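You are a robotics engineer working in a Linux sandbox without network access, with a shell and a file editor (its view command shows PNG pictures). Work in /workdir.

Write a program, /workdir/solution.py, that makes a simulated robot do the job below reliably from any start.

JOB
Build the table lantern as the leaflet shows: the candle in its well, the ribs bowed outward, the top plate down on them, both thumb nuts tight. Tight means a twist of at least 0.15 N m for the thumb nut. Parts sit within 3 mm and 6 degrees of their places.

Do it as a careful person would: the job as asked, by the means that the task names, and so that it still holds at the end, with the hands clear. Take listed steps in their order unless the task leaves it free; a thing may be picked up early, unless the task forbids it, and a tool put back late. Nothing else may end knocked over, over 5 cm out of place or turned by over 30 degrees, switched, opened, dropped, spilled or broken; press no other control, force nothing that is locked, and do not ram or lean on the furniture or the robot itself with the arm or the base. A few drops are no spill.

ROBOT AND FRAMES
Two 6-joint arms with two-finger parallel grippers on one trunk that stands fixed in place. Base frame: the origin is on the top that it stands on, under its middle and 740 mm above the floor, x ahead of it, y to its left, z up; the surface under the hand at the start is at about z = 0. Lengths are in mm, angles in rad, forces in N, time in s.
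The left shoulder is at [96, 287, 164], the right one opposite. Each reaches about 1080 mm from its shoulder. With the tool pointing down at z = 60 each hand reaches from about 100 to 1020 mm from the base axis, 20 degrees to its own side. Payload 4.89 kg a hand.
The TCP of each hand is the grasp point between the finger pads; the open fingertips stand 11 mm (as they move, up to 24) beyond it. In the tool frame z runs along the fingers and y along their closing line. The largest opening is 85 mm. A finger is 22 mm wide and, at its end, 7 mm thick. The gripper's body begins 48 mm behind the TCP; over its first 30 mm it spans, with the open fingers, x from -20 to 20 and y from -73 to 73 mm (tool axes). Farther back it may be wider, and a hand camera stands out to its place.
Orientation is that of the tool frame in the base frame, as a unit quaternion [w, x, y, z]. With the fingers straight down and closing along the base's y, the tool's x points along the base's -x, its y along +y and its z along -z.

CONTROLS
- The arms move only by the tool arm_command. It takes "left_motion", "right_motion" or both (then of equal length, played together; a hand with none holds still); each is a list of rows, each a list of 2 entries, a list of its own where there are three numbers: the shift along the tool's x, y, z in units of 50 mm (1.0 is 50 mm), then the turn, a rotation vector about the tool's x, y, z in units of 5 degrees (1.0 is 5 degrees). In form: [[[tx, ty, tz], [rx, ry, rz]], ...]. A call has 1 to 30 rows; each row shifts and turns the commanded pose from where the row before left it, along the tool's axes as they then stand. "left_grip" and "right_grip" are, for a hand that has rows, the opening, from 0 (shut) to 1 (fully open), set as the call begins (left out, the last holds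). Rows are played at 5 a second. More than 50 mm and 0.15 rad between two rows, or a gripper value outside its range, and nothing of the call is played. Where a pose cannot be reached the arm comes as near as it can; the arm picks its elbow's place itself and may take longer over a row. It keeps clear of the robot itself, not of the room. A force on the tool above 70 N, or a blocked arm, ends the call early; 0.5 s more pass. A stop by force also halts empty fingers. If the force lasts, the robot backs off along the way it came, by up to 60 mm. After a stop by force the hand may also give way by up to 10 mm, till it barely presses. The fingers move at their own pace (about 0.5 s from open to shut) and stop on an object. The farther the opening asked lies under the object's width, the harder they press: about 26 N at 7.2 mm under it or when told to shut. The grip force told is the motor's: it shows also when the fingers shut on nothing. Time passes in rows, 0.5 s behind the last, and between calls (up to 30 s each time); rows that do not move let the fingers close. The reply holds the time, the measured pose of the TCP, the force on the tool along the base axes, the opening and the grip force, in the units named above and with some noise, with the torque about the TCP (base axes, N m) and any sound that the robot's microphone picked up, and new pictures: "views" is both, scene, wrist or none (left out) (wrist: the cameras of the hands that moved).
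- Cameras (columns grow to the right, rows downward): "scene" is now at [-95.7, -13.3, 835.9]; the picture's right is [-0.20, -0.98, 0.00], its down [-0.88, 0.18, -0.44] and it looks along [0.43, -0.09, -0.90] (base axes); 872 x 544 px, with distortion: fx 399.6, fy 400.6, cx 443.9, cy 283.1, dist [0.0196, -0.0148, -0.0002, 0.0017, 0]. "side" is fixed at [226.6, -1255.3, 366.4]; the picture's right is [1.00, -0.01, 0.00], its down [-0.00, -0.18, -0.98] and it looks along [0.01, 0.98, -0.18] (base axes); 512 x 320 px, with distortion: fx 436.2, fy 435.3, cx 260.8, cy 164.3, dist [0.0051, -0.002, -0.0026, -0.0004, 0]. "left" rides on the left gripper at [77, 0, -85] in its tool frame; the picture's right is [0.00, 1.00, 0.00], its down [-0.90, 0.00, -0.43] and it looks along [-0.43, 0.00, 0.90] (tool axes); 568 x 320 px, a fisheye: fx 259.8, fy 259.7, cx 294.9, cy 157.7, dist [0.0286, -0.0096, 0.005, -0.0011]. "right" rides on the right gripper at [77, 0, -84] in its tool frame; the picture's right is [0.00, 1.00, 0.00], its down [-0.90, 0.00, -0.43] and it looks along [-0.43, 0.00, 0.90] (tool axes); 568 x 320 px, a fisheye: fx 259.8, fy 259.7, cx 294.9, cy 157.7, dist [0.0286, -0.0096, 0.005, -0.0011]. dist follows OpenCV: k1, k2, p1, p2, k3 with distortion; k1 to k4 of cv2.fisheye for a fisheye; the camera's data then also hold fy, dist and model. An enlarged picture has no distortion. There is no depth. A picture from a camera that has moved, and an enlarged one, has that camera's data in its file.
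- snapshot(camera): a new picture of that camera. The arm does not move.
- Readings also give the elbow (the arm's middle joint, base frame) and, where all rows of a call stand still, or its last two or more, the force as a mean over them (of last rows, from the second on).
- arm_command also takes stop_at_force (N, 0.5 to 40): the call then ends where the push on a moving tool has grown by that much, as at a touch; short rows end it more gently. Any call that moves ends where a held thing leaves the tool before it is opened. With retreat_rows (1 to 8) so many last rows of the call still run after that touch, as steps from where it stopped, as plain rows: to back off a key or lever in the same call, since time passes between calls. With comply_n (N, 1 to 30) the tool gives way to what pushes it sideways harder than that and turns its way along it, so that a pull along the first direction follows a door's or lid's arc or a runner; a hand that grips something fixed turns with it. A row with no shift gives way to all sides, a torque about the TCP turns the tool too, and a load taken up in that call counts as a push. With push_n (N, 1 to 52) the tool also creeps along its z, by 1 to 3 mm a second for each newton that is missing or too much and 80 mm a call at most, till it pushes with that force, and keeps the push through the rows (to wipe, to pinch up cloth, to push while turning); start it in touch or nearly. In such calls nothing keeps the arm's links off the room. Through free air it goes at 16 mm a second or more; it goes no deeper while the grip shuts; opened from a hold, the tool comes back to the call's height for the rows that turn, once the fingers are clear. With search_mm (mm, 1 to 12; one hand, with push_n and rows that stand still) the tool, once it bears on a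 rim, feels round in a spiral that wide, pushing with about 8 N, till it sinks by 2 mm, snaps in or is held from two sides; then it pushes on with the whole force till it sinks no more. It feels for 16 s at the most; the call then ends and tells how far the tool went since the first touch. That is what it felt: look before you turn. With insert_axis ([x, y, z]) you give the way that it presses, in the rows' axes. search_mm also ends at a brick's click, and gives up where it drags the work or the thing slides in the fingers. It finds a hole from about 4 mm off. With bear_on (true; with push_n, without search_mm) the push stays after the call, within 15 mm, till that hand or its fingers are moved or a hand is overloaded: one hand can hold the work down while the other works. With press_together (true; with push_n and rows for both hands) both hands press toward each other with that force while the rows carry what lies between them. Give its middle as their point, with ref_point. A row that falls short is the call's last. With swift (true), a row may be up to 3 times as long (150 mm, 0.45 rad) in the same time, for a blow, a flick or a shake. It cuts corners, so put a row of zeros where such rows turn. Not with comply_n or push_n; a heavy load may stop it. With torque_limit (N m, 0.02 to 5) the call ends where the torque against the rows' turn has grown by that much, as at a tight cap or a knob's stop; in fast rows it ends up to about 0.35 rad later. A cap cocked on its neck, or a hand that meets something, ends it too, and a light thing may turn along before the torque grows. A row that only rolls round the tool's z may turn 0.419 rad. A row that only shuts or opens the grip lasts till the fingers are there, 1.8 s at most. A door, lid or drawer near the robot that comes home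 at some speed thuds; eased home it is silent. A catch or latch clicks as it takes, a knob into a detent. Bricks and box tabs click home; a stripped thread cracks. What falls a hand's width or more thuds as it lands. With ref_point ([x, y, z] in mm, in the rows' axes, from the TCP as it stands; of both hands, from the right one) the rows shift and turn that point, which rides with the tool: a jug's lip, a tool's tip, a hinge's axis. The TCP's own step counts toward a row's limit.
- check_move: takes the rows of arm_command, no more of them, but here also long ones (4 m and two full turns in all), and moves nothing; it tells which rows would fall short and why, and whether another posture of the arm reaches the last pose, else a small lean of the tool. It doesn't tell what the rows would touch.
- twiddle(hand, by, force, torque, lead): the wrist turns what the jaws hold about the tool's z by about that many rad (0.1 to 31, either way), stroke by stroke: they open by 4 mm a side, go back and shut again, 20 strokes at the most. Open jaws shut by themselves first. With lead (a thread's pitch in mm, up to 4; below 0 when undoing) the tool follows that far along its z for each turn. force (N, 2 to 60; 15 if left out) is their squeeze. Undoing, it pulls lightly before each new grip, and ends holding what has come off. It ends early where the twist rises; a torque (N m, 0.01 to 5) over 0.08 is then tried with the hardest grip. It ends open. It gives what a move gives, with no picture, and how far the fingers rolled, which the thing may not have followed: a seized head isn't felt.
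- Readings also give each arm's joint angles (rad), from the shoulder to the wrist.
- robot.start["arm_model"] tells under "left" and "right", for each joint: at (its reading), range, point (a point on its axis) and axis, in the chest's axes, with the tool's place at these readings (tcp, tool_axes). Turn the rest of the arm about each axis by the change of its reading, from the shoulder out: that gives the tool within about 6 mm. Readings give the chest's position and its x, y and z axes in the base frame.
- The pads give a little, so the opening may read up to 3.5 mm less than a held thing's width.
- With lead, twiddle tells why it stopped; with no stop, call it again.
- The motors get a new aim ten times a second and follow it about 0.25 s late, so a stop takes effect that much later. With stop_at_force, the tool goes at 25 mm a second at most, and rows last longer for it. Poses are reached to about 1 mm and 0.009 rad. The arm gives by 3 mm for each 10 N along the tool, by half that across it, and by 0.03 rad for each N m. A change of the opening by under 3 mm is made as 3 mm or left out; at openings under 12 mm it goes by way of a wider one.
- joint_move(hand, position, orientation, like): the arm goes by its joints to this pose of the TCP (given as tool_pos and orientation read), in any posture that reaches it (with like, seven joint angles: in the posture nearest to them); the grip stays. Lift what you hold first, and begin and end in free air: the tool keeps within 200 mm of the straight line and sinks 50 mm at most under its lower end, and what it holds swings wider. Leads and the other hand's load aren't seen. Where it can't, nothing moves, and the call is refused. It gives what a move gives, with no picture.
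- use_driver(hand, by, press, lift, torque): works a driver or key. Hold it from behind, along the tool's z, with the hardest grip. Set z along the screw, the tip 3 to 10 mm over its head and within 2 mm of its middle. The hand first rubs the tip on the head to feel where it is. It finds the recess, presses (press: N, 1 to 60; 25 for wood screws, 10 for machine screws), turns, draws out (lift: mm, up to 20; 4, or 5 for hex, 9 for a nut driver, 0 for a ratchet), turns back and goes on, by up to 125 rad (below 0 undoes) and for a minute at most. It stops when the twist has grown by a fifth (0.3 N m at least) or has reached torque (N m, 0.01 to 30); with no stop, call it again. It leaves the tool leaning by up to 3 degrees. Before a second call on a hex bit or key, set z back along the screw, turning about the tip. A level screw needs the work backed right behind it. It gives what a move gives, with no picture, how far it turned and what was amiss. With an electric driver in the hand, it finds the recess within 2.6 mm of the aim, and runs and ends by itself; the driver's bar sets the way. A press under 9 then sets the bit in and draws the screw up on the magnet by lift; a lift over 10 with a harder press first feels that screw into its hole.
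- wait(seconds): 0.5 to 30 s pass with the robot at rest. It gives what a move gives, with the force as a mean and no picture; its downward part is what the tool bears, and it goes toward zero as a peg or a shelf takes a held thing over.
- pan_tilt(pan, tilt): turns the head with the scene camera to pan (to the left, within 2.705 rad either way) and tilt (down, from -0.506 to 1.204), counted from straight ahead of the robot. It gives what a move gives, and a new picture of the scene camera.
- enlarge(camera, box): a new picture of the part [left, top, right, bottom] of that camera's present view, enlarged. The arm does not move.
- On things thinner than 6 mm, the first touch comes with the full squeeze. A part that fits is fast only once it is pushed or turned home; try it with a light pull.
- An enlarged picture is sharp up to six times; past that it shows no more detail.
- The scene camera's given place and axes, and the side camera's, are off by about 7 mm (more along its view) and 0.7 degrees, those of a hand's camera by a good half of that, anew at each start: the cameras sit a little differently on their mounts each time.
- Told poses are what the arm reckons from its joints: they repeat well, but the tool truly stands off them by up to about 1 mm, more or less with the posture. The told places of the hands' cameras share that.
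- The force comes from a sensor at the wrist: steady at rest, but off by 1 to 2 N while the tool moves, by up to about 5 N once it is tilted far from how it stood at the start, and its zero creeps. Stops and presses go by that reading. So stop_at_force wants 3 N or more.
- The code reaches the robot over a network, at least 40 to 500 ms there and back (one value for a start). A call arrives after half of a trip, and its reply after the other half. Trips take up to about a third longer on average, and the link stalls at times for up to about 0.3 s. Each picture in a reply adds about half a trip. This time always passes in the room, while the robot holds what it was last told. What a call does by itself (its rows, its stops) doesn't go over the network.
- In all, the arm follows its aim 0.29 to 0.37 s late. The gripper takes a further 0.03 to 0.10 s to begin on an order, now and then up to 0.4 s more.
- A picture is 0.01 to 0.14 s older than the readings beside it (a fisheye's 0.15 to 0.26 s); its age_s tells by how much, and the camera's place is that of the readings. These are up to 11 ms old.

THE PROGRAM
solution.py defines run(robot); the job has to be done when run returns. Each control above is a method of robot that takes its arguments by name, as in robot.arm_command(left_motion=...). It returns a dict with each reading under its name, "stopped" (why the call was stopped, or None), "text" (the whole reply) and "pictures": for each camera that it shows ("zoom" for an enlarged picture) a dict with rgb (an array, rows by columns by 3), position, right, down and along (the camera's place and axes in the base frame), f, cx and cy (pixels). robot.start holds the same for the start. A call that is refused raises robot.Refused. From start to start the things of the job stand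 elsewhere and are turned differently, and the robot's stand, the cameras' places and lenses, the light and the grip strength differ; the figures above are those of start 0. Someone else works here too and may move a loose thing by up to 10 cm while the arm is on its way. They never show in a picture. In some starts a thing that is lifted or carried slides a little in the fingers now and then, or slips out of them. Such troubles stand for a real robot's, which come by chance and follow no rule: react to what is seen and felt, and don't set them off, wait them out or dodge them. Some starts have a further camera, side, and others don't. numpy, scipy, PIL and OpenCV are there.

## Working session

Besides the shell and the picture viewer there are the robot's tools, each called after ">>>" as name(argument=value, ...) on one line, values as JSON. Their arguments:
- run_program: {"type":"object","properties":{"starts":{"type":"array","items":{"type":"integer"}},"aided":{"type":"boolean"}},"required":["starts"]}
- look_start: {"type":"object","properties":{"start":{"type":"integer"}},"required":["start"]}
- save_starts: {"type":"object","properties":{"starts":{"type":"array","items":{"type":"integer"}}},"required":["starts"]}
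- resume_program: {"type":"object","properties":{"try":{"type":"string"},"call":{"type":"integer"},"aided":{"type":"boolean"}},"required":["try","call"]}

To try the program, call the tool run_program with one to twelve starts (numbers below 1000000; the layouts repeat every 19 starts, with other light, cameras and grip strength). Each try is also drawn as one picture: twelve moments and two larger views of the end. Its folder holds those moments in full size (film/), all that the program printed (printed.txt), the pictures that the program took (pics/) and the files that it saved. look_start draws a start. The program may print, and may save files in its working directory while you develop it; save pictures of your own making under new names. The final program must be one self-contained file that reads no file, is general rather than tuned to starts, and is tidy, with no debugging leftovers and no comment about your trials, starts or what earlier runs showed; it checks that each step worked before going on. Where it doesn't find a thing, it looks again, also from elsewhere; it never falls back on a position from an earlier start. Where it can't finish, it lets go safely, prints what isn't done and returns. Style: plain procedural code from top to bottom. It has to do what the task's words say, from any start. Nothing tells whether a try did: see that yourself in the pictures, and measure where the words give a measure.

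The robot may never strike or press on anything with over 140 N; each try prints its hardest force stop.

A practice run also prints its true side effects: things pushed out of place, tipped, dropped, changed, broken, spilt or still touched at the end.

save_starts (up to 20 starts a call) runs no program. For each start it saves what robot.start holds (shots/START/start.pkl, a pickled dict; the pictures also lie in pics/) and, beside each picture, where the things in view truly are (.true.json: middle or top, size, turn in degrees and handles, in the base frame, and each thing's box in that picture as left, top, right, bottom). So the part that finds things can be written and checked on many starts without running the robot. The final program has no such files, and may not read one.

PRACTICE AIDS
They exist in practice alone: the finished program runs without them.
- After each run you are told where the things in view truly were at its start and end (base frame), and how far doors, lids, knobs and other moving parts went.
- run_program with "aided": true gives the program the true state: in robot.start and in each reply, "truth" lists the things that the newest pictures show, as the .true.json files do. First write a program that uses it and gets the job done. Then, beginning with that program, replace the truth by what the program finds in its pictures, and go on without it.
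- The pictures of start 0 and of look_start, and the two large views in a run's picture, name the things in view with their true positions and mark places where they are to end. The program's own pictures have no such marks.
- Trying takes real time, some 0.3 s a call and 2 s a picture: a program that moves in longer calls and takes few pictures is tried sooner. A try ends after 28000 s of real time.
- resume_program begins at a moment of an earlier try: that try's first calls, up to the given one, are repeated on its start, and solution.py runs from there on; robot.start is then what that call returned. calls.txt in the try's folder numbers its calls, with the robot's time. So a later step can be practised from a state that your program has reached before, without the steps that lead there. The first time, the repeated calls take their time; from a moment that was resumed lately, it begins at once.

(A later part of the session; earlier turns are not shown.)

```bash
cd /workdir && ls && wc -l src/*.py && cat dev/build.sh && cat dev/x10.py && cat tmp/ed.py
```

```text
__pycache__
dev
pics
runs
shots
solution.py
src
src_033
src_035
src_043
start0
tmp
  457 src/p1_arm.py
  152 src/p2_parts.py
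  407 src/p3_see.py
  321 src/p4_look.py
  519 src/p5_do.py
 1856 total
#!/bin/bash
# usage: build.sh [extra.py ...]   (development build with logging)
cd /workdir
{ cat src/p*.py; echo; echo "TRACE = 'calibrate choose take put look_over search screw_down tighten recover find_again hand_over set_down restore let_go check_seat'.split(); DUMP_STATE = ('choose', 'screw_down', 'tighten', 'recover')"; for f in "$@"; do cat $f; done; cat dev/debug.py; } > solution.py
python3 -m py_compile solution.py

# development only: lets the part fall on purpose, to exercise the recovery
_plan_drops = []
_put0 = put
def put(robot, hand, seat):
    arm = arms[hand]; name = arm['load']; kind = things[name]['kind']
    done = sum(t['kind'] == kind and 'seat' in t for t in things.values())
    for d in _plan_drops:
        if d[0] == kind and done >= d[1]:
            _plan_drops.remove(d)
            goal = above(things['base']['pose'] @ seat, ENTRY[kind]) @ inverse(arm['hold'])
            for k in range(60):
                if d[2] == 'over': g = shift(*dice.normal(size=2) * 6, dice.uniform(20, 60)) @ goal
                else:
                    u = dice.uniform(0.1, 0.7); g = arm['aim'].copy(); g[:2, 3] += u * (goal - g)[:2, 3] + dice.normal(size=2) * 15; g[2, 3] += dice.uniform(0, 130)
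                routes = rooms_at(hand, g, arm['width'], load=load_balls(hand))[0] > 2 and plan(hand, g)
                if routes: break
            drive(robot, routes)
            _p('DROP', name, d[2], _ps(things[name]['pose'])); print('DROP', name, d[2])
            set_fingers(robot, hand, arm['width'] + 7)
            set_fingers(robot, hand, arm['width'] + 4)
            things[name]['lost'] = True; arm['load'] = None
            raise Trouble('dropped')
    return _put0(robot, hand, seat)
_run0 = run
def run(robot):
    global dice
    dice = np.random.default_rng(int(abs(robot.start['left_tool_pos'][0] + robot.start['pictures']['left']['rgb'].sum())))
    _plan_drops[:] = DROPS()
    _run0(robot)
def DROPS(): return [('candle', 0, 'way'), ('nut', 0, 'way'), ('nut', 1, 'way' if dice.random() < 0.6 else 'over')]
import re
def sub(f, a, b, n=1):
    s = open('src/' + f).read()
    assert s.count(a) >= 1, (f, a)
    assert n == 0 or s.count(a) == n, (f, a, s.count(a))
    open('src/' + f, 'w').write(s.replace(a, b))
def between(f, start, end, new):
    s = open('src/' + f).read()
    i = s.index(start); j = s.index(end, i) if end else len(s)
    open('src/' + f, 'w').write(s[:i] + new + s[j:])
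```

```bash
cd /workdir && cat src/p1_arm.py src/p2_parts.py
```

```text
"""Builds the table lantern: candle, six ribs, top plate, two thumb nuts.

Lengths are in mm and angles in rad. A pose is a 4 x 4 matrix in the base frame.
"""
import cv2
import numpy as np
from scipy import ndimage
from scipy.spatial import cKDTree
from scipy.spatial.distance import cdist
from scipy.spatial.transform import Rotation

HANDS = ('left', 'right')
OTHER = {'left': 'right', 'right': 'left'}
UP = np.array([0, 0, 1.0])
DOWN = np.diag([-1.0, 1.0, -1.0, 1.0])
STILL = [[[0, 0, 0], [0, 0, 0]]]
NO_BALLS = np.zeros((0, 4))

readings = {}   # the robot's newest readings
arms = {}       # per hand: the arm's shape, commanded pose, opening, camera and load
things = {}     # per part: its kind and its pose, as last seen
room = {}       # the walls and whatever else stays put
dice = np.random.default_rng(0)


class Trouble(Exception):
    """A step did not go as it should."""


# ---------------------------------------------------------------- poses

def shift(x=0.0, y=0.0, z=0.0):
    pose = np.eye(4)
    pose[:3, 3] = x, y, z
    return pose


def turn(x=0.0, y=0.0, z=0.0):
    pose = np.eye(4)
    pose[:3, :3] = Rotation.from_rotvec([x, y, z]).as_matrix()
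    return pose


def above(pose, height):
    return shift(z=height) @ pose


def behind(pose, distance):
    return pose @ shift(z=-distance)


def inverse(pose):
    return np.linalg.inv(pose)


def apply(pose, points):
    return np.asarray(points) @ pose[:3, :3].T + pose[:3, 3]


def unit(vectors):
    return vectors / (np.linalg.norm(vectors, axis=-1, keepdims=True) + 1e-12)


def rotvec(pose):
    return Rotation.from_matrix(pose[..., :3, :3]).as_rotvec()


def yaw_of(pose):
    return np.arctan2(pose[1, 0], pose[0, 0])


def apart(a, b):
    """Distance and angle between two poses."""
    return np.linalg.norm(a[:3, 3] - b[:3, 3]), np.linalg.norm(rotvec(inverse(a) @ b))


def straight(a, b, step):
    """Poses from a (left out) to b along a line, at most step apart."""
    distance, angle = apart(a, b)
    count = max(1, int(np.ceil(max(distance / step, angle / min(0.14, step / 150)))))
    spin, way = rotvec(inverse(a) @ b), b[:3, 3] - a[:3, 3]
    return [shift(*way * k / count) @ a @ turn(*spin * k / count) for k in range(1, count + 1)]


# ---------------------------------------------------------------- the arms' shape

def arm_shape(start, hand):
    """Link lengths and joint ranges, from the robot's own model."""
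    model = start['arm_model'][hand]
    points, axes = np.array(model['point']), np.array(model['axis'])
    in_plane = points - np.outer((points - points[0]) @ axes[1], axes[1])
    return dict(foot=points[0] + start['chest position'], side=np.sign(axes[0][2]),
                upper=np.linalg.norm(in_plane[3] - in_plane[1]),
                fore=np.linalg.norm(in_plane[4] - in_plane[3]),
                offset=(points[5] - points[0]) @ axes[1],
                wrist=abs((points[6] - points[5]) @ axes[5]),
                tool=abs((model['tcp'] - points[5]) @ axes[6]),
                range=np.delete(np.array(model['range']), 2, 0))


def joints_for(hand, poses):
    """The six joint angles for each pose; the elbow is straight where it is out of reach."""
    arm = arms[hand]
    poses = np.reshape(poses, (-1, 4, 4))
    x, z = poses[:, :3, 0], poses[:, :3, 2]
    wrist = poses[:, :3, 3] - arm['tool'] * z - arm['foot']
    sine = arm['offset'] / np.hypot(*wrist[:, :2].T)
    heading = np.arctan2(wrist[:, 1], wrist[:, 0]) - np.arcsin(sine.clip(-1, 1))
    ahead = np.c_[np.cos(heading), np.sin(heading), 0 * heading]
    across = np.cross(UP, ahead)
    link = unit(np.cross(z, across))
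    reach = wrist - arm['wrist'] * link
    out, up = (reach * ahead).sum(1), reach[:, 2]
    cosine = (out**2 + up**2 - arm['upper']**2 - arm['fore']**2) / (2 * arm['upper'] * arm['fore'])
    elbow = np.arccos(cosine.clip(-1, 1)) * (abs(sine) < 0.95)
    lean = np.arctan2(out, up) - np.arctan2(arm['fore'] * np.sin(elbow), arm['upper'] + arm['fore'] * np.cos(elbow))
    pitch = lean + elbow + np.arctan2(link[:, 2], (link * ahead).sum(1))
    swing = np.arccos((arm['side'] * (z * across).sum(1)).clip(-1, 1))
    roll = np.arctan2(-(x * np.cross(z, link)).sum(1), -(x * link).sum(1))
    return np.c_[arm['side'] * heading, lean, elbow, pitch, swing, arm['side'] * roll]


def joints_now(hand):
    return joints_for(hand, arms[hand]['aim'])[0]


def posture(hand, joints):
    """The tool's poses and the arm's links (end, end, radius) at these joint angles."""
    arm = arms[hand]
    heading, lean, elbow, pitch, swing, roll = np.reshape(joints, (-1, 6)).T[..., None]
    side = arm['side']
    ahead = np.hstack([np.cos(heading), side * np.sin(heading), 0 * heading])
    inward = side * np.cross(UP, ahead)
    foot = arm['foot'] + 0 * ahead
    bend = foot + arm['upper'] * (np.sin(lean) * ahead + np.cos(lean) * UP)
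    end = bend + arm['fore'] * (np.sin(lean + elbow) * ahead + np.cos(lean + elbow) * UP)
    link = np.cos(lean + elbow - pitch) * ahead - np.sin(lean + elbow - pitch) * UP
    z = np.cos(swing) * inward + side * np.sin(swing) * np.cross(inward, link)
    x = -np.cos(roll) * link - side * np.sin(roll) * np.cross(z, link)
    knuckle = end + abs(arm['offset']) * inward
    wrist = knuckle + arm['wrist'] * link
    poses = np.tile(np.eye(4), (len(z), 1, 1))
    poses[:, :3] = np.stack([x, np.cross(z, x), z, wrist + arm['tool'] * z], axis=2)
    links = [(foot - 130 * UP, foot + 15 * UP, 76), (foot, foot + 160 * inward, 68),
             (foot + 138 * inward, bend + 138 * inward, 60), (bend + 160 * inward, bend, 66),
             (bend + 7 * inward, end + 7 * inward, 52), (end - 20 * inward, knuckle, 48),
             (knuckle - 30 * link, wrist, 48), (wrist - 30 * z, wrist + (arm['tool'] - 165) * z, 44)]
    return poses, links


def finger_tip(width):
    """How far the fingertips stand beyond the TCP at this opening."""
    return np.sqrt(57.5**2 - (width / 2 - 5.7)**2) - 33.0


def hand_boxes(width):
    """The fingers (8), knuckles (6), body and camera (4) as boxes (low corner, high corner) in the tool frame."""
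    face, tip = width / 2, finger_tip(width)
    knee = tip - 44.5
    finger = np.array([[[-11, face, knee + 5], [11, face + 7, tip]],
                       [[-7.5, face, knee], [7.5, face + 13.5, tip - 6]],
                       [[-14.5, face, knee - 13], [14.5, face + 20, knee + 4]],
                       [[-14, face, knee - 13], [14, face + 32, knee - 1]],
                       [[-14, 0, knee - 28], [14, face / 2 + 52, knee - 13]],
                       [[-14, 0, -95], [14, face / 4 + 64, knee - 28]],
                       [[-19.5, 0, -90], [19.5, max(face + 14, 20), knee - 8]]])
    mirrored = np.sort(finger * [1, -1, 1], axis=1)
    body = [[[-58, -18, -170], [38, 18, -77]], [[-29, -29, -170], [29, 29, -85]], [[-18, -41, -170], [18, 41, -85]],
            [[30, -20, -115], [100, 20, -76]]]
    return np.vstack([finger[:4], mirrored[:4], finger[4:], mirrored[4:], body])


# ---------------------------------------------------------------- keeping clear

def beads(a, b, radius, step):
    """Balls (x, y, z, radius) strung from a to b."""
    count = int(np.linalg.norm(np.subtract(b, a)) / step) + 2
    return np.c_[np.linspace(a, b, count), np.full(count, radius)]


def placed(pose, balls):
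    return np.c_[apply(pose, balls[:, :3]), balls[:, 3]]


def foot_balls(hand):
    return beads(arms[hand]['foot'] - 130 * UP, arms[hand]['foot'] + 15 * UP, 98, 30)


def arm_balls(hand, joints):
    """An arm with its hand, as balls."""
    poses, links = posture(hand, joints)
    face = arms[hand]['width'] / 2
    balls = [foot_balls(hand)] + [beads(a[0], b[0], radius + 15, 30) for a, b, radius in links[1:]]
    palm = [beads([0, -45, -65], [0, 45, -65], 42, 30), beads([0, 0, -110], [0, 0, -140], 58, 30), beads([0, 0, -95], [78, 0, -95], 40, 30)]
    fingers = [beads([0, side * (face + 2), 10], [0, side * (face + 17), -30], 20, 12) for side in (-1, 1)]
    return np.vstack(balls + [placed(poses[0], np.vstack(palm + fingers))])


def obstacles(hand, other_at=None, skip=()):
    """All that this hand's arm has to keep clear of, as balls; of the other arm just the foot, unless its joints are given."""
    balls = [*room['fixed'].values(), foot_balls(OTHER[hand]) if other_at is None else arm_balls(OTHER[hand], other_at)]
    return np.vstack(balls + [placed(thing['pose'], BALLS[thing['kind']]) for name, thing in things.items()
                              if name not in skip and name != arms[hand]['load']])


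def link_gap(a, b, points):
    """Distances from points (n or 1, m, 3) to the segments from a to b (n, 3)."""
    way, to = (b - a)[:, None], points - a[:, None]
    along = np.clip((to * way).sum(2) / (way * way).sum(2), 0, 1)
    return np.linalg.norm(to - along[..., None] * way, axis=2)


def clearance(hand, joints, balls, width, load=None):
    """For each posture, the room that the hand, its load (balls in the tool frame) and the arm have to spare."""
    joints = np.reshape(joints, (-1, 6))
    arm, (_, lean, elbow, pitch, swing, _) = arms[hand], joints.T
    out = arm['upper'] * np.sin(lean) + arm['fore'] * np.sin(lean + elbow) + arm['wrist'] * np.cos(lean + elbow - pitch)
    # How far the joints are from their stops, and from the postures in which the arm could flip over.
    leeway = np.c_[joints - arm['range'][:, 0], arm['range'][:, 1] - joints,
                   (elbow - 0.15) / 3, 1.35 - abs(swing - np.pi / 2), (out - 40) / 400].min(1)
    valid = leeway > 0
    result = np.where(valid, 200 * leeway - 10, -1000)
    if not valid.any():
        return result
    poses, links = posture(hand, joints[valid])
    boxes = hand_boxes(width)
    corners = np.array([[box[i, 0], box[j, 1], box[k, 2], 0] for box in boxes for i, j, k in np.ndindex(2, 2, 2)])
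    outer = corners if load is None else np.vstack([corners, load])
    points = outer[:, :3] @ poses[:, :3, :3].transpose(0, 2, 1) + poses[:, None, :3, 3]
    gaps = [8 * (points[..., 2] - outer[:, 3] - room['floor']).min(1), (room['walls'] - points[..., :2]).min((1, 2)) - 15]
    for index, (a, b, radius) in enumerate(links):
        if index > 0:
            gaps.append((link_gap(a, b, balls[None, :, :3]) - balls[:, 3]).min(1) - radius - 5)
            gaps.append((room['walls'] - np.maximum(a, b)[:, :2]).min(1) - radius - 10)
            gaps.append(np.minimum(a, b)[:, 2] - radius - 10)
        if index < 5:
            gaps.append((link_gap(a, b, points) - outer[:, 3]).min(1) - radius - 15)
        if index < 3:
            gaps += [link_gap(a, b, np.stack([c, d], 1)).min(1) - radius - size - 10 for c, d, size in links[5:]]
    gaps = np.min(gaps, axis=0)
    for index, pose in enumerate(poses):
        near = placed(inverse(pose), balls)
        near = near[np.linalg.norm(near[:, :3], axis=1) - near[:, 3] < 190]
        if len(near):
            outside = np.maximum(boxes[:, None, 0] - near[:, :3], near[:, :3] - boxes[:, None, 1])
            distance = np.linalg.norm(np.maximum(outside, 0), axis=2) + np.minimum(outside.max(2), 0)
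            gaps[index] = min(gaps[index], (distance - near[:, 3]).min())
            if load is not None:
                distance = np.linalg.norm(load[:, None, :3] - near[:, :3], axis=2)
                gaps[index] = min(gaps[index], (distance - near[:, 3] - load[:, 3:]).min())
    result[valid] = np.minimum(result[valid], gaps)
    return result


def load_balls(hand):
    """What the hand carries, as balls in the tool frame, with room for it to slide in the fingers."""
    name = arms[hand]['load']
    if name is None:
        return None
    balls = placed(arms[hand]['hold'], BALLS[things[name]['kind']][::2])
    return np.vstack([balls, balls[1::2] + [0, 0, 25, 0]])


def sweep(hand, a, b, step):
    """Postures along the straight joint move from a (left out) to b, the tool going at most step (or a row's turn) between them."""
    poses = posture(hand, np.linspace(a, b, 60))[0]
    lengths = np.linalg.norm(np.diff(poses[:, :3, 3], axis=0), axis=1) / step
    angles = np.linalg.norm(rotvec(inverse(poses[:-1]) @ poses[1:]), axis=1) / 0.14
    gone = np.r_[0, np.cumsum(np.maximum(np.maximum(lengths, angles), abs(b - a).max() / 59 / 0.2) + 1e-9)]
    shares = np.interp(np.linspace(0, gone[-1], int(gone[-1]) + 2), gone, np.linspace(0, 1, 60))
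    return a + shares[1:, None] * (b - a)


def find_route(hand, goal, balls, width, margin=12.0):
    """Postures that lead from where the arm is to the goal pose without touching anything, or None."""
    arm, load = arms[hand], load_balls(hand)
    ends = joints_for(hand, [arm['aim'], goal])
    spare = clearance(hand, ends, balls, width, load)
    if spare[1] < 0:
        return None
    needed = max(min(margin, spare.min() - 1), -25)
    known = {}

    def free(a, b):
        key = (a.tobytes(), b.tobytes())
        if key not in known:
            postures = sweep(hand, a, b, 15)[::-1]
            known[key] = all(clearance(hand, postures[k::4], balls, width, load).min(initial=needed) >= needed for k in (0, 2, 1, 3))
        return known[key]

    def raised(pose, height):
        return shift(z=max(0, height - pose[2, 3])) @ pose

    routes = [[ends[0], *joints_for(hand, [raised(arm['aim'], height), raised(goal, height)]), ends[1]]
              for height in (0, 120, 200, 260, 330, 400, 480)]
    for route in routes:
        if all(free(a, b) for a, b in zip(route, route[1:])):
            return route
    exits = [[route[k] for route in routes if free(ends[k - 1], route[k])] for k in (1, 2)]
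    for attempt in range(300 if all(exits) else 0):
        first, last = (options[dice.integers(len(options))] for options in exits)
        via = first + dice.random() * (last - first) + dice.normal(size=6) * [0.5, 0.4, 0.5, 0, 0, 0.5]
        via[3] = via[1] + via[2] + (first + last)[1:4] @ [-0.5, -0.5, 0.5]
        if clearance(hand, via, balls, width, load)[0] >= needed and free(first, via) and free(via, last):
            return [ends[0], first, via, last, ends[1]]
    return find_route(hand, goal, balls, width, 3.0) if needed > 3 else None


def plan(hand, goal, later=(), width=None, alone=False):
    """Routes (hand, postures) that bring this hand to the goal and leave it room for later poses; or None.
    The other arm first makes way if it has to, unless this hand is to move alone."""
    other, width = OTHER[hand], width or arms[hand]['width']
    joints, now = joints_for(hand, [arms[hand]['aim'], goal, *later]), joints_now(other)
    needed = [np.vstack([arm_balls(hand, each) for each in postures]) for postures in (joints[1:], np.linspace(*joints[:2], 5)[:-1])]

    def gaps(park):
        balls = arm_balls(other, park)
        return np.array([(cdist(balls[:, :3], mine[:, :3]) - balls[:, 3:] - mine[:, 3]).min() for mine in needed])

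    parks, in_the_way = now[None], obstacles(other, joints[0])
    if not alone and gaps(now).min() < 40:
        parks = np.array([[heading, lean, elbow, lean + elbow, np.pi / 2, np.clip(now[5], -1.5, 1.5)]
                          for heading in np.arange(-2.0, 2.01, 0.2)
                          for lean, elbow in ((0.1, 1.3), (0.05, 0.8), (-0.25, 1.5), (-0.3, 0.9), (-0.6, 1.5), (0.4, 0.5))])
        parks = np.vstack([now, parks[clearance(other, parks, in_the_way, arms[other]['width'], load_balls(other)) > 10]])
    merits = np.array([np.minimum(gaps(park), 70) @ [1, 0.5] - 12 * abs(park - now)[:3].sum() for park in parks])
    for index in np.argsort(-merits)[:5]:
        park = parks[index]
        if clearance(hand, joints[1:], arm_balls(other, park), width).min() > (-5 if alone else 0):
            aside = find_route(other, posture(other, park)[0][0], in_the_way, arms[other]['width']) if index else []
            route = aside is not None and find_route(hand, goal, obstacles(hand, park), width)
            if route:
                return [(other, aside), (hand, route)]
    return None


def rooms_at(hand, poses, width, rises=(0,), backs=(), skip=(), load=None):
    """For each tool pose, the least clearance at these distances above and behind it, given that the other arm can make way."""
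    poses, balls = np.reshape(poses, (-1, 4, 4)), obstacles(hand, None, skip)
    spare = np.full(len(poses), 1000.0)
    for moved in [above(poses, rise) for rise in rises] + [behind(poses, back) for back in backs]:
        open_ = spare > -5
        spare[open_] = np.minimum(spare[open_], clearance(hand, joints_for(hand, moved[open_]), balls, width, load))
    return spare


def effort(hand, poses):
    """How far the arm's joints are from each pose."""
    return abs(joints_for(hand, poses) - joints_now(hand)) @ [2, 1, 1, 0, 1, 0.5]


# ---------------------------------------------------------------- moving

def note(reply):
    readings.update({key: value for key, value in reply.items() if key != 'pictures'})
    return reply


def tool_pose(hand):
    w, x, y, z = readings[hand + '_orientation']
    pose = shift(*readings[hand + '_tool_pos'])
    pose[:3, :3] = Rotation.from_quat([x, y, z, w]).as_matrix()
    return pose


def follow(hand):
    """Corrects the commanded pose from the readings where the arm has ended up off it, and keeps track of the load."""
    arm, aim, told = arms[hand], arms[hand]['aim'], tool_pose(hand)
    distance, angle = apart(aim, told)
    if distance > 1.5:
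        aim[:3, 3] = told[:3, 3]
    if angle > 0.012:
        aim[:3, :3] = told[:3, :3]
    if arm['load']:
        things[arm['load']]['pose'] = told @ arm['hold']


def play(robot, hand, poses, **options):
    """Leads the tool through the poses. Returns why it was stopped, or None."""
    arm = arms[hand]
    whole = np.array([arm['aim'], *poses])
    for first in range(0, len(poses), 30):
        chain = whole[first:first + 31]
        steps = inverse(chain[:-1]) @ chain[1:]
        rows = [[(step[:3, 3] / 50).tolist(), (np.degrees(rotvec(step)) / 5).tolist()] for step in steps]
        reply = note(robot.arm_command(**{hand + '_motion': rows}, **options))
        arm['aim'] = chain[-1].copy()
        follow(hand)
        if arm['load'] and 'left the tool' in (reply['stopped'] or ''):
            raise Trouble(f'the {arm["load"]} has slipped out of the fingers')
        if reply['stopped']:
            return reply['stopped']
    return None


def slide(robot, hand, goal, step=40, **options):
    """Moves the tool to the goal in a straight line. Returns why it was stopped, or None."""
    return play(robot, hand, [*straight(arms[hand]['aim'], goal, step), goal], **options)


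def wrist_roll(hand, poses):
    """Where the wrist's last joint stands at these poses, counted clockwise as seen from behind the tool."""
    return arms[hand]['side'] * joints_for(hand, poses)[:, 5]


def roll(robot, hand, to, step=0.4, **options):
    """Turns the tool about its own axis till the wrist's last joint stands there. Returns why it was stopped, or None."""
    angle = to - wrist_roll(hand, arms[hand]['aim'])[0]
    count = min(int(abs(angle) / step) + 1, 29)
    rows = [[[0, 0, 0], [0, 0, np.degrees(angle / count) / 5]]] * count
    reply = note(robot.arm_command(**{hand + '_motion': rows + STILL}, **options))
    arms[hand]['aim'] = arms[hand]['aim'] @ turn(z=angle)
    follow(hand)
    return reply['stopped']


def set_fingers(robot, hand, width):
    note(robot.arm_command(**{hand + '_motion': STILL * 2, hand + '_grip': width / 85}))
    arms[hand]['width'] = max(readings[hand + '_width'], 0.0)
    follow(hand)


def drive(robot, routes):
    """Takes the arms along their routes, one after the other."""
    for hand, route in routes:
        legs = [posture(hand, sweep(hand, a, b, 45))[0] for a, b in zip(route, route[1:]) if abs(a - b).max() > 1e-6]
        if legs:
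            stopped = play(robot, hand, [pose for leg in legs for pose in (*leg, leg[-1])])
            distance, angle = apart(tool_pose(hand), legs[-1][-1])
            if stopped or distance > 8 or angle > 0.03:
                raise Trouble(f'the {hand} arm did not get there: {stopped}')


def go(robot, hand, goal, later=(), alone=False):
    """Takes the tool to the goal pose by a free way."""
    routes = plan(hand, goal, later, alone=alone)
    if routes is None:
        raise Trouble(f'the {hand} arm has no free way')
    drive(robot, routes)


def rise(robot, hand, height):
    """Lifts the hand to this height, or as far as it has room. Where it is hemmed in, it steps aside."""
    arm, balls = arms[hand], obstacles(hand, joints_now(OTHER[hand]))
    for attempt in range(3):
        if arm['aim'][2, 3] > height - 10:
            return
        steps = [shift(*aside) @ arm['aim'] for aside in polygon(20, 12)]
        spare = clearance(hand, joints_for(hand, steps), balls, arm['width'], load_balls(hand))
        if attempt and spare.max() > 3:
            slide(robot, hand, steps[spare.argmax()], 10)
        poses = np.array([arm['aim'], *straight(arm['aim'], above(arm['aim'], height - arm['aim'][2, 3]), 25)])
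        spare = clearance(hand, joints_for(hand, poses), balls, arm['width'])
        count = np.cumprod(spare > min(spare[0], 2) - 2).sum()
        play(robot, hand, [*poses[1:count], poses[count - 1]])


# ---------------------------------------------------------------- the parts, each in its own frame

ROD_RADIUS, ROD_TOP, SLOT_RADIUS, BASE_TOP, WELL_FLOOR = 54.0, 156.0, 48.0, 18.0, 6.0
RIB_HEIGHT, TENON, PLATE_TOP, PITCH = 120.0, 11.5, 144.0, 0.8


def polygon(radius, corners, z=0.0):
    angles = np.arange(corners) * 2 * np.pi / corners
    return np.c_[radius * np.cos(angles), radius * np.sin(angles), np.full(corners, z)]


def rib_line(across, heights):
    """Points of a rib's middle plane: across runs from -1 (hollow edge) to 1 (bowed edge); its foot is at z = 0."""
    bow = np.sin(np.pi * heights / RIB_HEIGHT)
    return np.c_[16 * bow + across * (14 - 3.5 * bow), 0 * heights, heights]


def rim(corners, size, step=7):
    """Balls of this size round a polygon."""
    return np.vstack([beads(a, b, size, step)[1:] for a, b in zip(corners, np.roll(corners, 1, 0))])


def slab(radius, z, size, step=14, hole=0):
    """A hexagonal plate as balls of this size."""
    return np.vstack([rim(polygon(r, 6, z), size, step) for r in np.arange(radius - size * 0.8, hole, -step)])


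def with_radius(points, radius):
    return np.c_[points, np.full(len(points), radius)]


def edge(a, b, face, behind, colour, step):
    """Rows of: a point on the edge, its direction, the normal of the face on its left, that of the face
    which has to be turned away for the edge to show, and the mix of colours in which the left side is brighter."""
    count = int(np.ceil(np.linalg.norm(b - a) / step))
    return [np.r_[a + (b - a) * (k + 0.5) / count, unit(b - a), face, behind, colour] for k in range(count)]


def outline(corners, face, colour, step):
    """The edges of a flat face, from its corners (anticlockwise; clockwise for a hole)."""
    return [row for a, b in zip(corners, np.roll(corners, -1, 0)) for row in edge(a, b, face, np.zeros(3), colour, step)]


def silhouette(rings, colour, step):
    """The edges that may bound a solid, from its cross-sections (anticlockwise, bottom to top)."""
    rings = np.array([0 * rings[0] + rings[0].mean(0), *rings, 0 * rings[-1] + rings[-1].mean(0)])
    quads = np.stack([rings[:-1], np.roll(rings[:-1], -1, 1), np.roll(rings[1:], -1, 1), rings[1:]])
    faces = unit(np.cross(quads[2] - quads[0], quads[3] - quads[1]))
    beside = [np.roll(faces, 1, 0), np.roll(faces, -1, 1), np.roll(faces, -1, 0), np.roll(faces, 1, 1)]
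    return [row for side, k, j in np.ndindex(quads.shape[:3]) if faces[k, j] @ beside[side][k, j] < 0.9999
            for row in edge(quads[side, k, j], quads[(side + 1) % 4, k, j], faces[k, j], beside[side][k, j], colour, step)]


def rectangle(length, width, z):
    return np.array([[-1, -1, 0], [1, -1, 0], [1, 1, 0], [-1, 1, 0]]) * [length / 2, width / 2, 0] + [0, 0, z]


def slot(index):
    """The pose, in the base's frame, of the rib that stands in this slot."""
    return turn(z=np.pi / 6 + index * np.pi / 3) @ shift(SLOT_RADIUS, 0, BASE_TOP)


def plate_edges(radius, z, hole, slot_length, slot_width):
    rows = outline(polygon(radius, 6, z), UP, WOOD, 4) + outline(polygon(hole, 6, z)[::-1], UP, WOOD, 5)
    for index in range(6):
        rows += outline(apply(slot(index), rectangle(slot_length, slot_width, z - BASE_TOP))[::-1], UP, WOOD, 4)
    return rows


def rib_edges():
    heights = np.linspace(0, RIB_HEIGHT, 25)
    hollow, bowed, half = rib_line(-1, heights), rib_line(1, heights), np.array([0, 3, 0])
    rows = silhouette(np.stack([hollow - half, bowed - half, bowed + half, hollow + half], 1), DARK, 3)
    rows += 4 * [row for row in rows if abs(row[4]) > 0.9 and abs(row[2] - RIB_HEIGHT / 2) > 59]   # its ends count more
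    for side in (-1, 1):
        corners = np.vstack([bowed, hollow[::-1]]) + side * half
        rows += outline(corners[::-side], [0, side, 0], TEAL, 5)
        for centre in rib_line(0, RIB_HEIGHT * np.linspace(0.26, 0.74, 5)):
            rows += outline(polygon(2.5, 8)[::side, [0, 2, 1]] + centre + side * half, [0, side, 0], TEAL, 5)
        bevel = np.array([[-5.5, 3, 122.5], [-3.75, 1.55, 125.5], [3.75, 1.55, 125.5], [5.5, 3, 122.5]]) * [side, side, 1]
        for a, b, step in zip(bevel, bevel[1:], (0.35, 1.5, 0.35)):
            rows += edge(a, b, [0, 0.9 * side, 0.44], np.zeros(3), -DARK, step)
    return rows


WOOD, TEAL, FLAME, DARK, ANY = np.array([[0.7, 0.3, -0.6], [-1, 0.5, 0.5], [0.5, 0, -0.8], [-0.5, -0.4, -0.4], [0, 0, 0]])
EDGES = {
    'base': np.array(plate_edges(82, BASE_TOP, 23.2, 16.4, 6.3)),
    'top': np.array(plate_edges(76, 6, 26.06, 11.9, 6.8)
                    + [row for x in (-ROD_RADIUS, ROD_RADIUS) for row in outline(polygon(3, 12, 6)[::-1] + [x, 0, 0], UP, WOOD, 3)]),
    'rods': np.array([row for x in (-ROD_RADIUS, ROD_RADIUS)
                      for row in silhouette([polygon(2.5, 12, z) + [x, 0, 0] for z in (30, ROD_TOP - 3)], ANY, 5)]),
    'rib': np.array(rib_edges()),
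    'candle': np.array(silhouette([polygon(radius, 48, z) for radius, z in ((19, 0), (19, 47.8), (17.8, 49.3))], ANY, 3)
                       + outline(polygon(15, 36, 49.3)[::-1], UP, ANY, 3)
                       + silhouette([polygon(radius, 24, z) for radius, z in ((1.6, 45.8), (4.65, 53.3), (3.4, 60.6), (0.75, 68.5))], FLAME, 1.5)),
    'nut': np.array(silhouette([polygon(13, 12, 6), polygon(13, 12, 15)], ANY, 1.5)
                    + outline(polygon(2.8, 24, 15)[::-1], UP, -DARK, 1) + outline(polygon(2.8, 24, 0), -UP, -DARK, 1)
                    + outline(polygon(7, 24, 0)[::-1], -UP, ANY, 2)),
    'foot': np.array(silhouette([rectangle(16, 6, 2 - TENON), rectangle(16, 6, -2)], ANY, 1)),
}
BALLS = {
    'base': np.vstack([slab(80, 9, 9), rim(polygon(79, 6, BASE_TOP - 2.5), 2.5)]
                      + [beads([x, 0, 20], [x, 0, ROD_TOP - 2], 2.5, 4) for x in (-ROD_RADIUS, ROD_RADIUS)]),
    'top': np.vstack([slab(76, 3, 3)] + [beads([0, -33, z], [0, 33, z], 3, 6) for z in (12, 24, 36, 45)]),
    'rib': np.vstack([with_radius(rib_line(across, np.linspace(2, RIB_HEIGHT - 2, 22)), 3) for across in (-0.78, 0, 0.78)]
                     + [beads([-5, 0, 3 - TENON], [5, 0, 3 - TENON], 3, 5), beads([-3, 0, RIB_HEIGHT + 2], [3, 0, RIB_HEIGHT + 2], 3, 5)]),
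    'candle': np.vstack([with_radius(polygon(13, 10, z), 6) for z in (6, 18, 31, 43)] + [beads([0, 0, 53], [0, 0, 64], 3.5, 5)]),
    'nut': np.vstack([with_radius(polygon(8, 10, 10), 5), [[0, 0, 6, 6]]]),
    'rack': np.vstack([beads([-26, y, -9], [26, y, -9], 9, 13) for y in (-11, 0, 11)] + [rim(rectangle(65, 35, -2.5), 2.5)]),
}
SCREENS = dict(BALLS, top=np.vstack([BALLS['top'], slab(76, 3, 4.5, 7, 26)]))
MIDDLE = {kind: (balls[:, :3].min(0) + balls[:, :3].max(0)) / 2 for kind, balls in BALLS.items()}
SIZE = {kind: (np.linalg.norm(balls[:, :3] - MIDDLE[kind], axis=1) + balls[:, 3]).max() for kind, balls in BALLS.items()}
PARTS = {'base': 1, 'top': 1, 'rib': 6, 'candle': 1, 'nut': 2}
ALL_ROUND = np.radians(np.arange(0, 360, 30))
SEATS = {   # in the base's frame
    'candle': [shift(z=WELL_FLOOR) @ turn(z=yaw) for yaw in np.radians(np.arange(0, 360, 15))],
    'rib': [slot(index) for index in range(6)],
    'top': [shift(z=BASE_TOP + RIB_HEIGHT) @ turn(z=yaw) for yaw in (0, np.pi)],
    'nut': [shift(x, 0, PLATE_TOP) @ turn(z=yaw) for x in (-ROD_RADIUS, ROD_RADIUS) for yaw in ALL_ROUND],
}


def grip_width(kind, grasp):
    """How wide a part is between the fingers; a rib may also be held by its edges."""
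    return 22 if kind == 'rib' and abs(grasp[0, 1]) > 0.7 else {'rib': 6, 'top': 6, 'candle': 38, 'nut': 25}[kind]


def standing(pose):
    return pose[2, 2] > np.cos(0.12)


def level(pose):
    return shift(*pose[:3, 3]) @ turn(z=yaw_of(pose))


def nearest_turn(pose, kind, like):
    """The same placing of a symmetrical part, with its frame turned as near as can be to that of another pose."""
    step = 2 * np.pi / {'rib': 1, 'top': 2, 'base': 2, 'nut': 12, 'candle': 360}[kind]
    return pose @ turn(z=step * np.round(yaw_of(inverse(pose) @ like) / step))


def loose(kind):
    return [name for name, thing in things.items() if thing['kind'] == kind and 'seat' not in thing]


def vacant(kind, seats=None):
    taken = [thing['seat'] for thing in things.values() if thing['kind'] == kind and 'seat' in thing]
    return [seat for seat in seats or SEATS[kind] if all(apart(seat, other)[0] > 20 for other in taken)]
```

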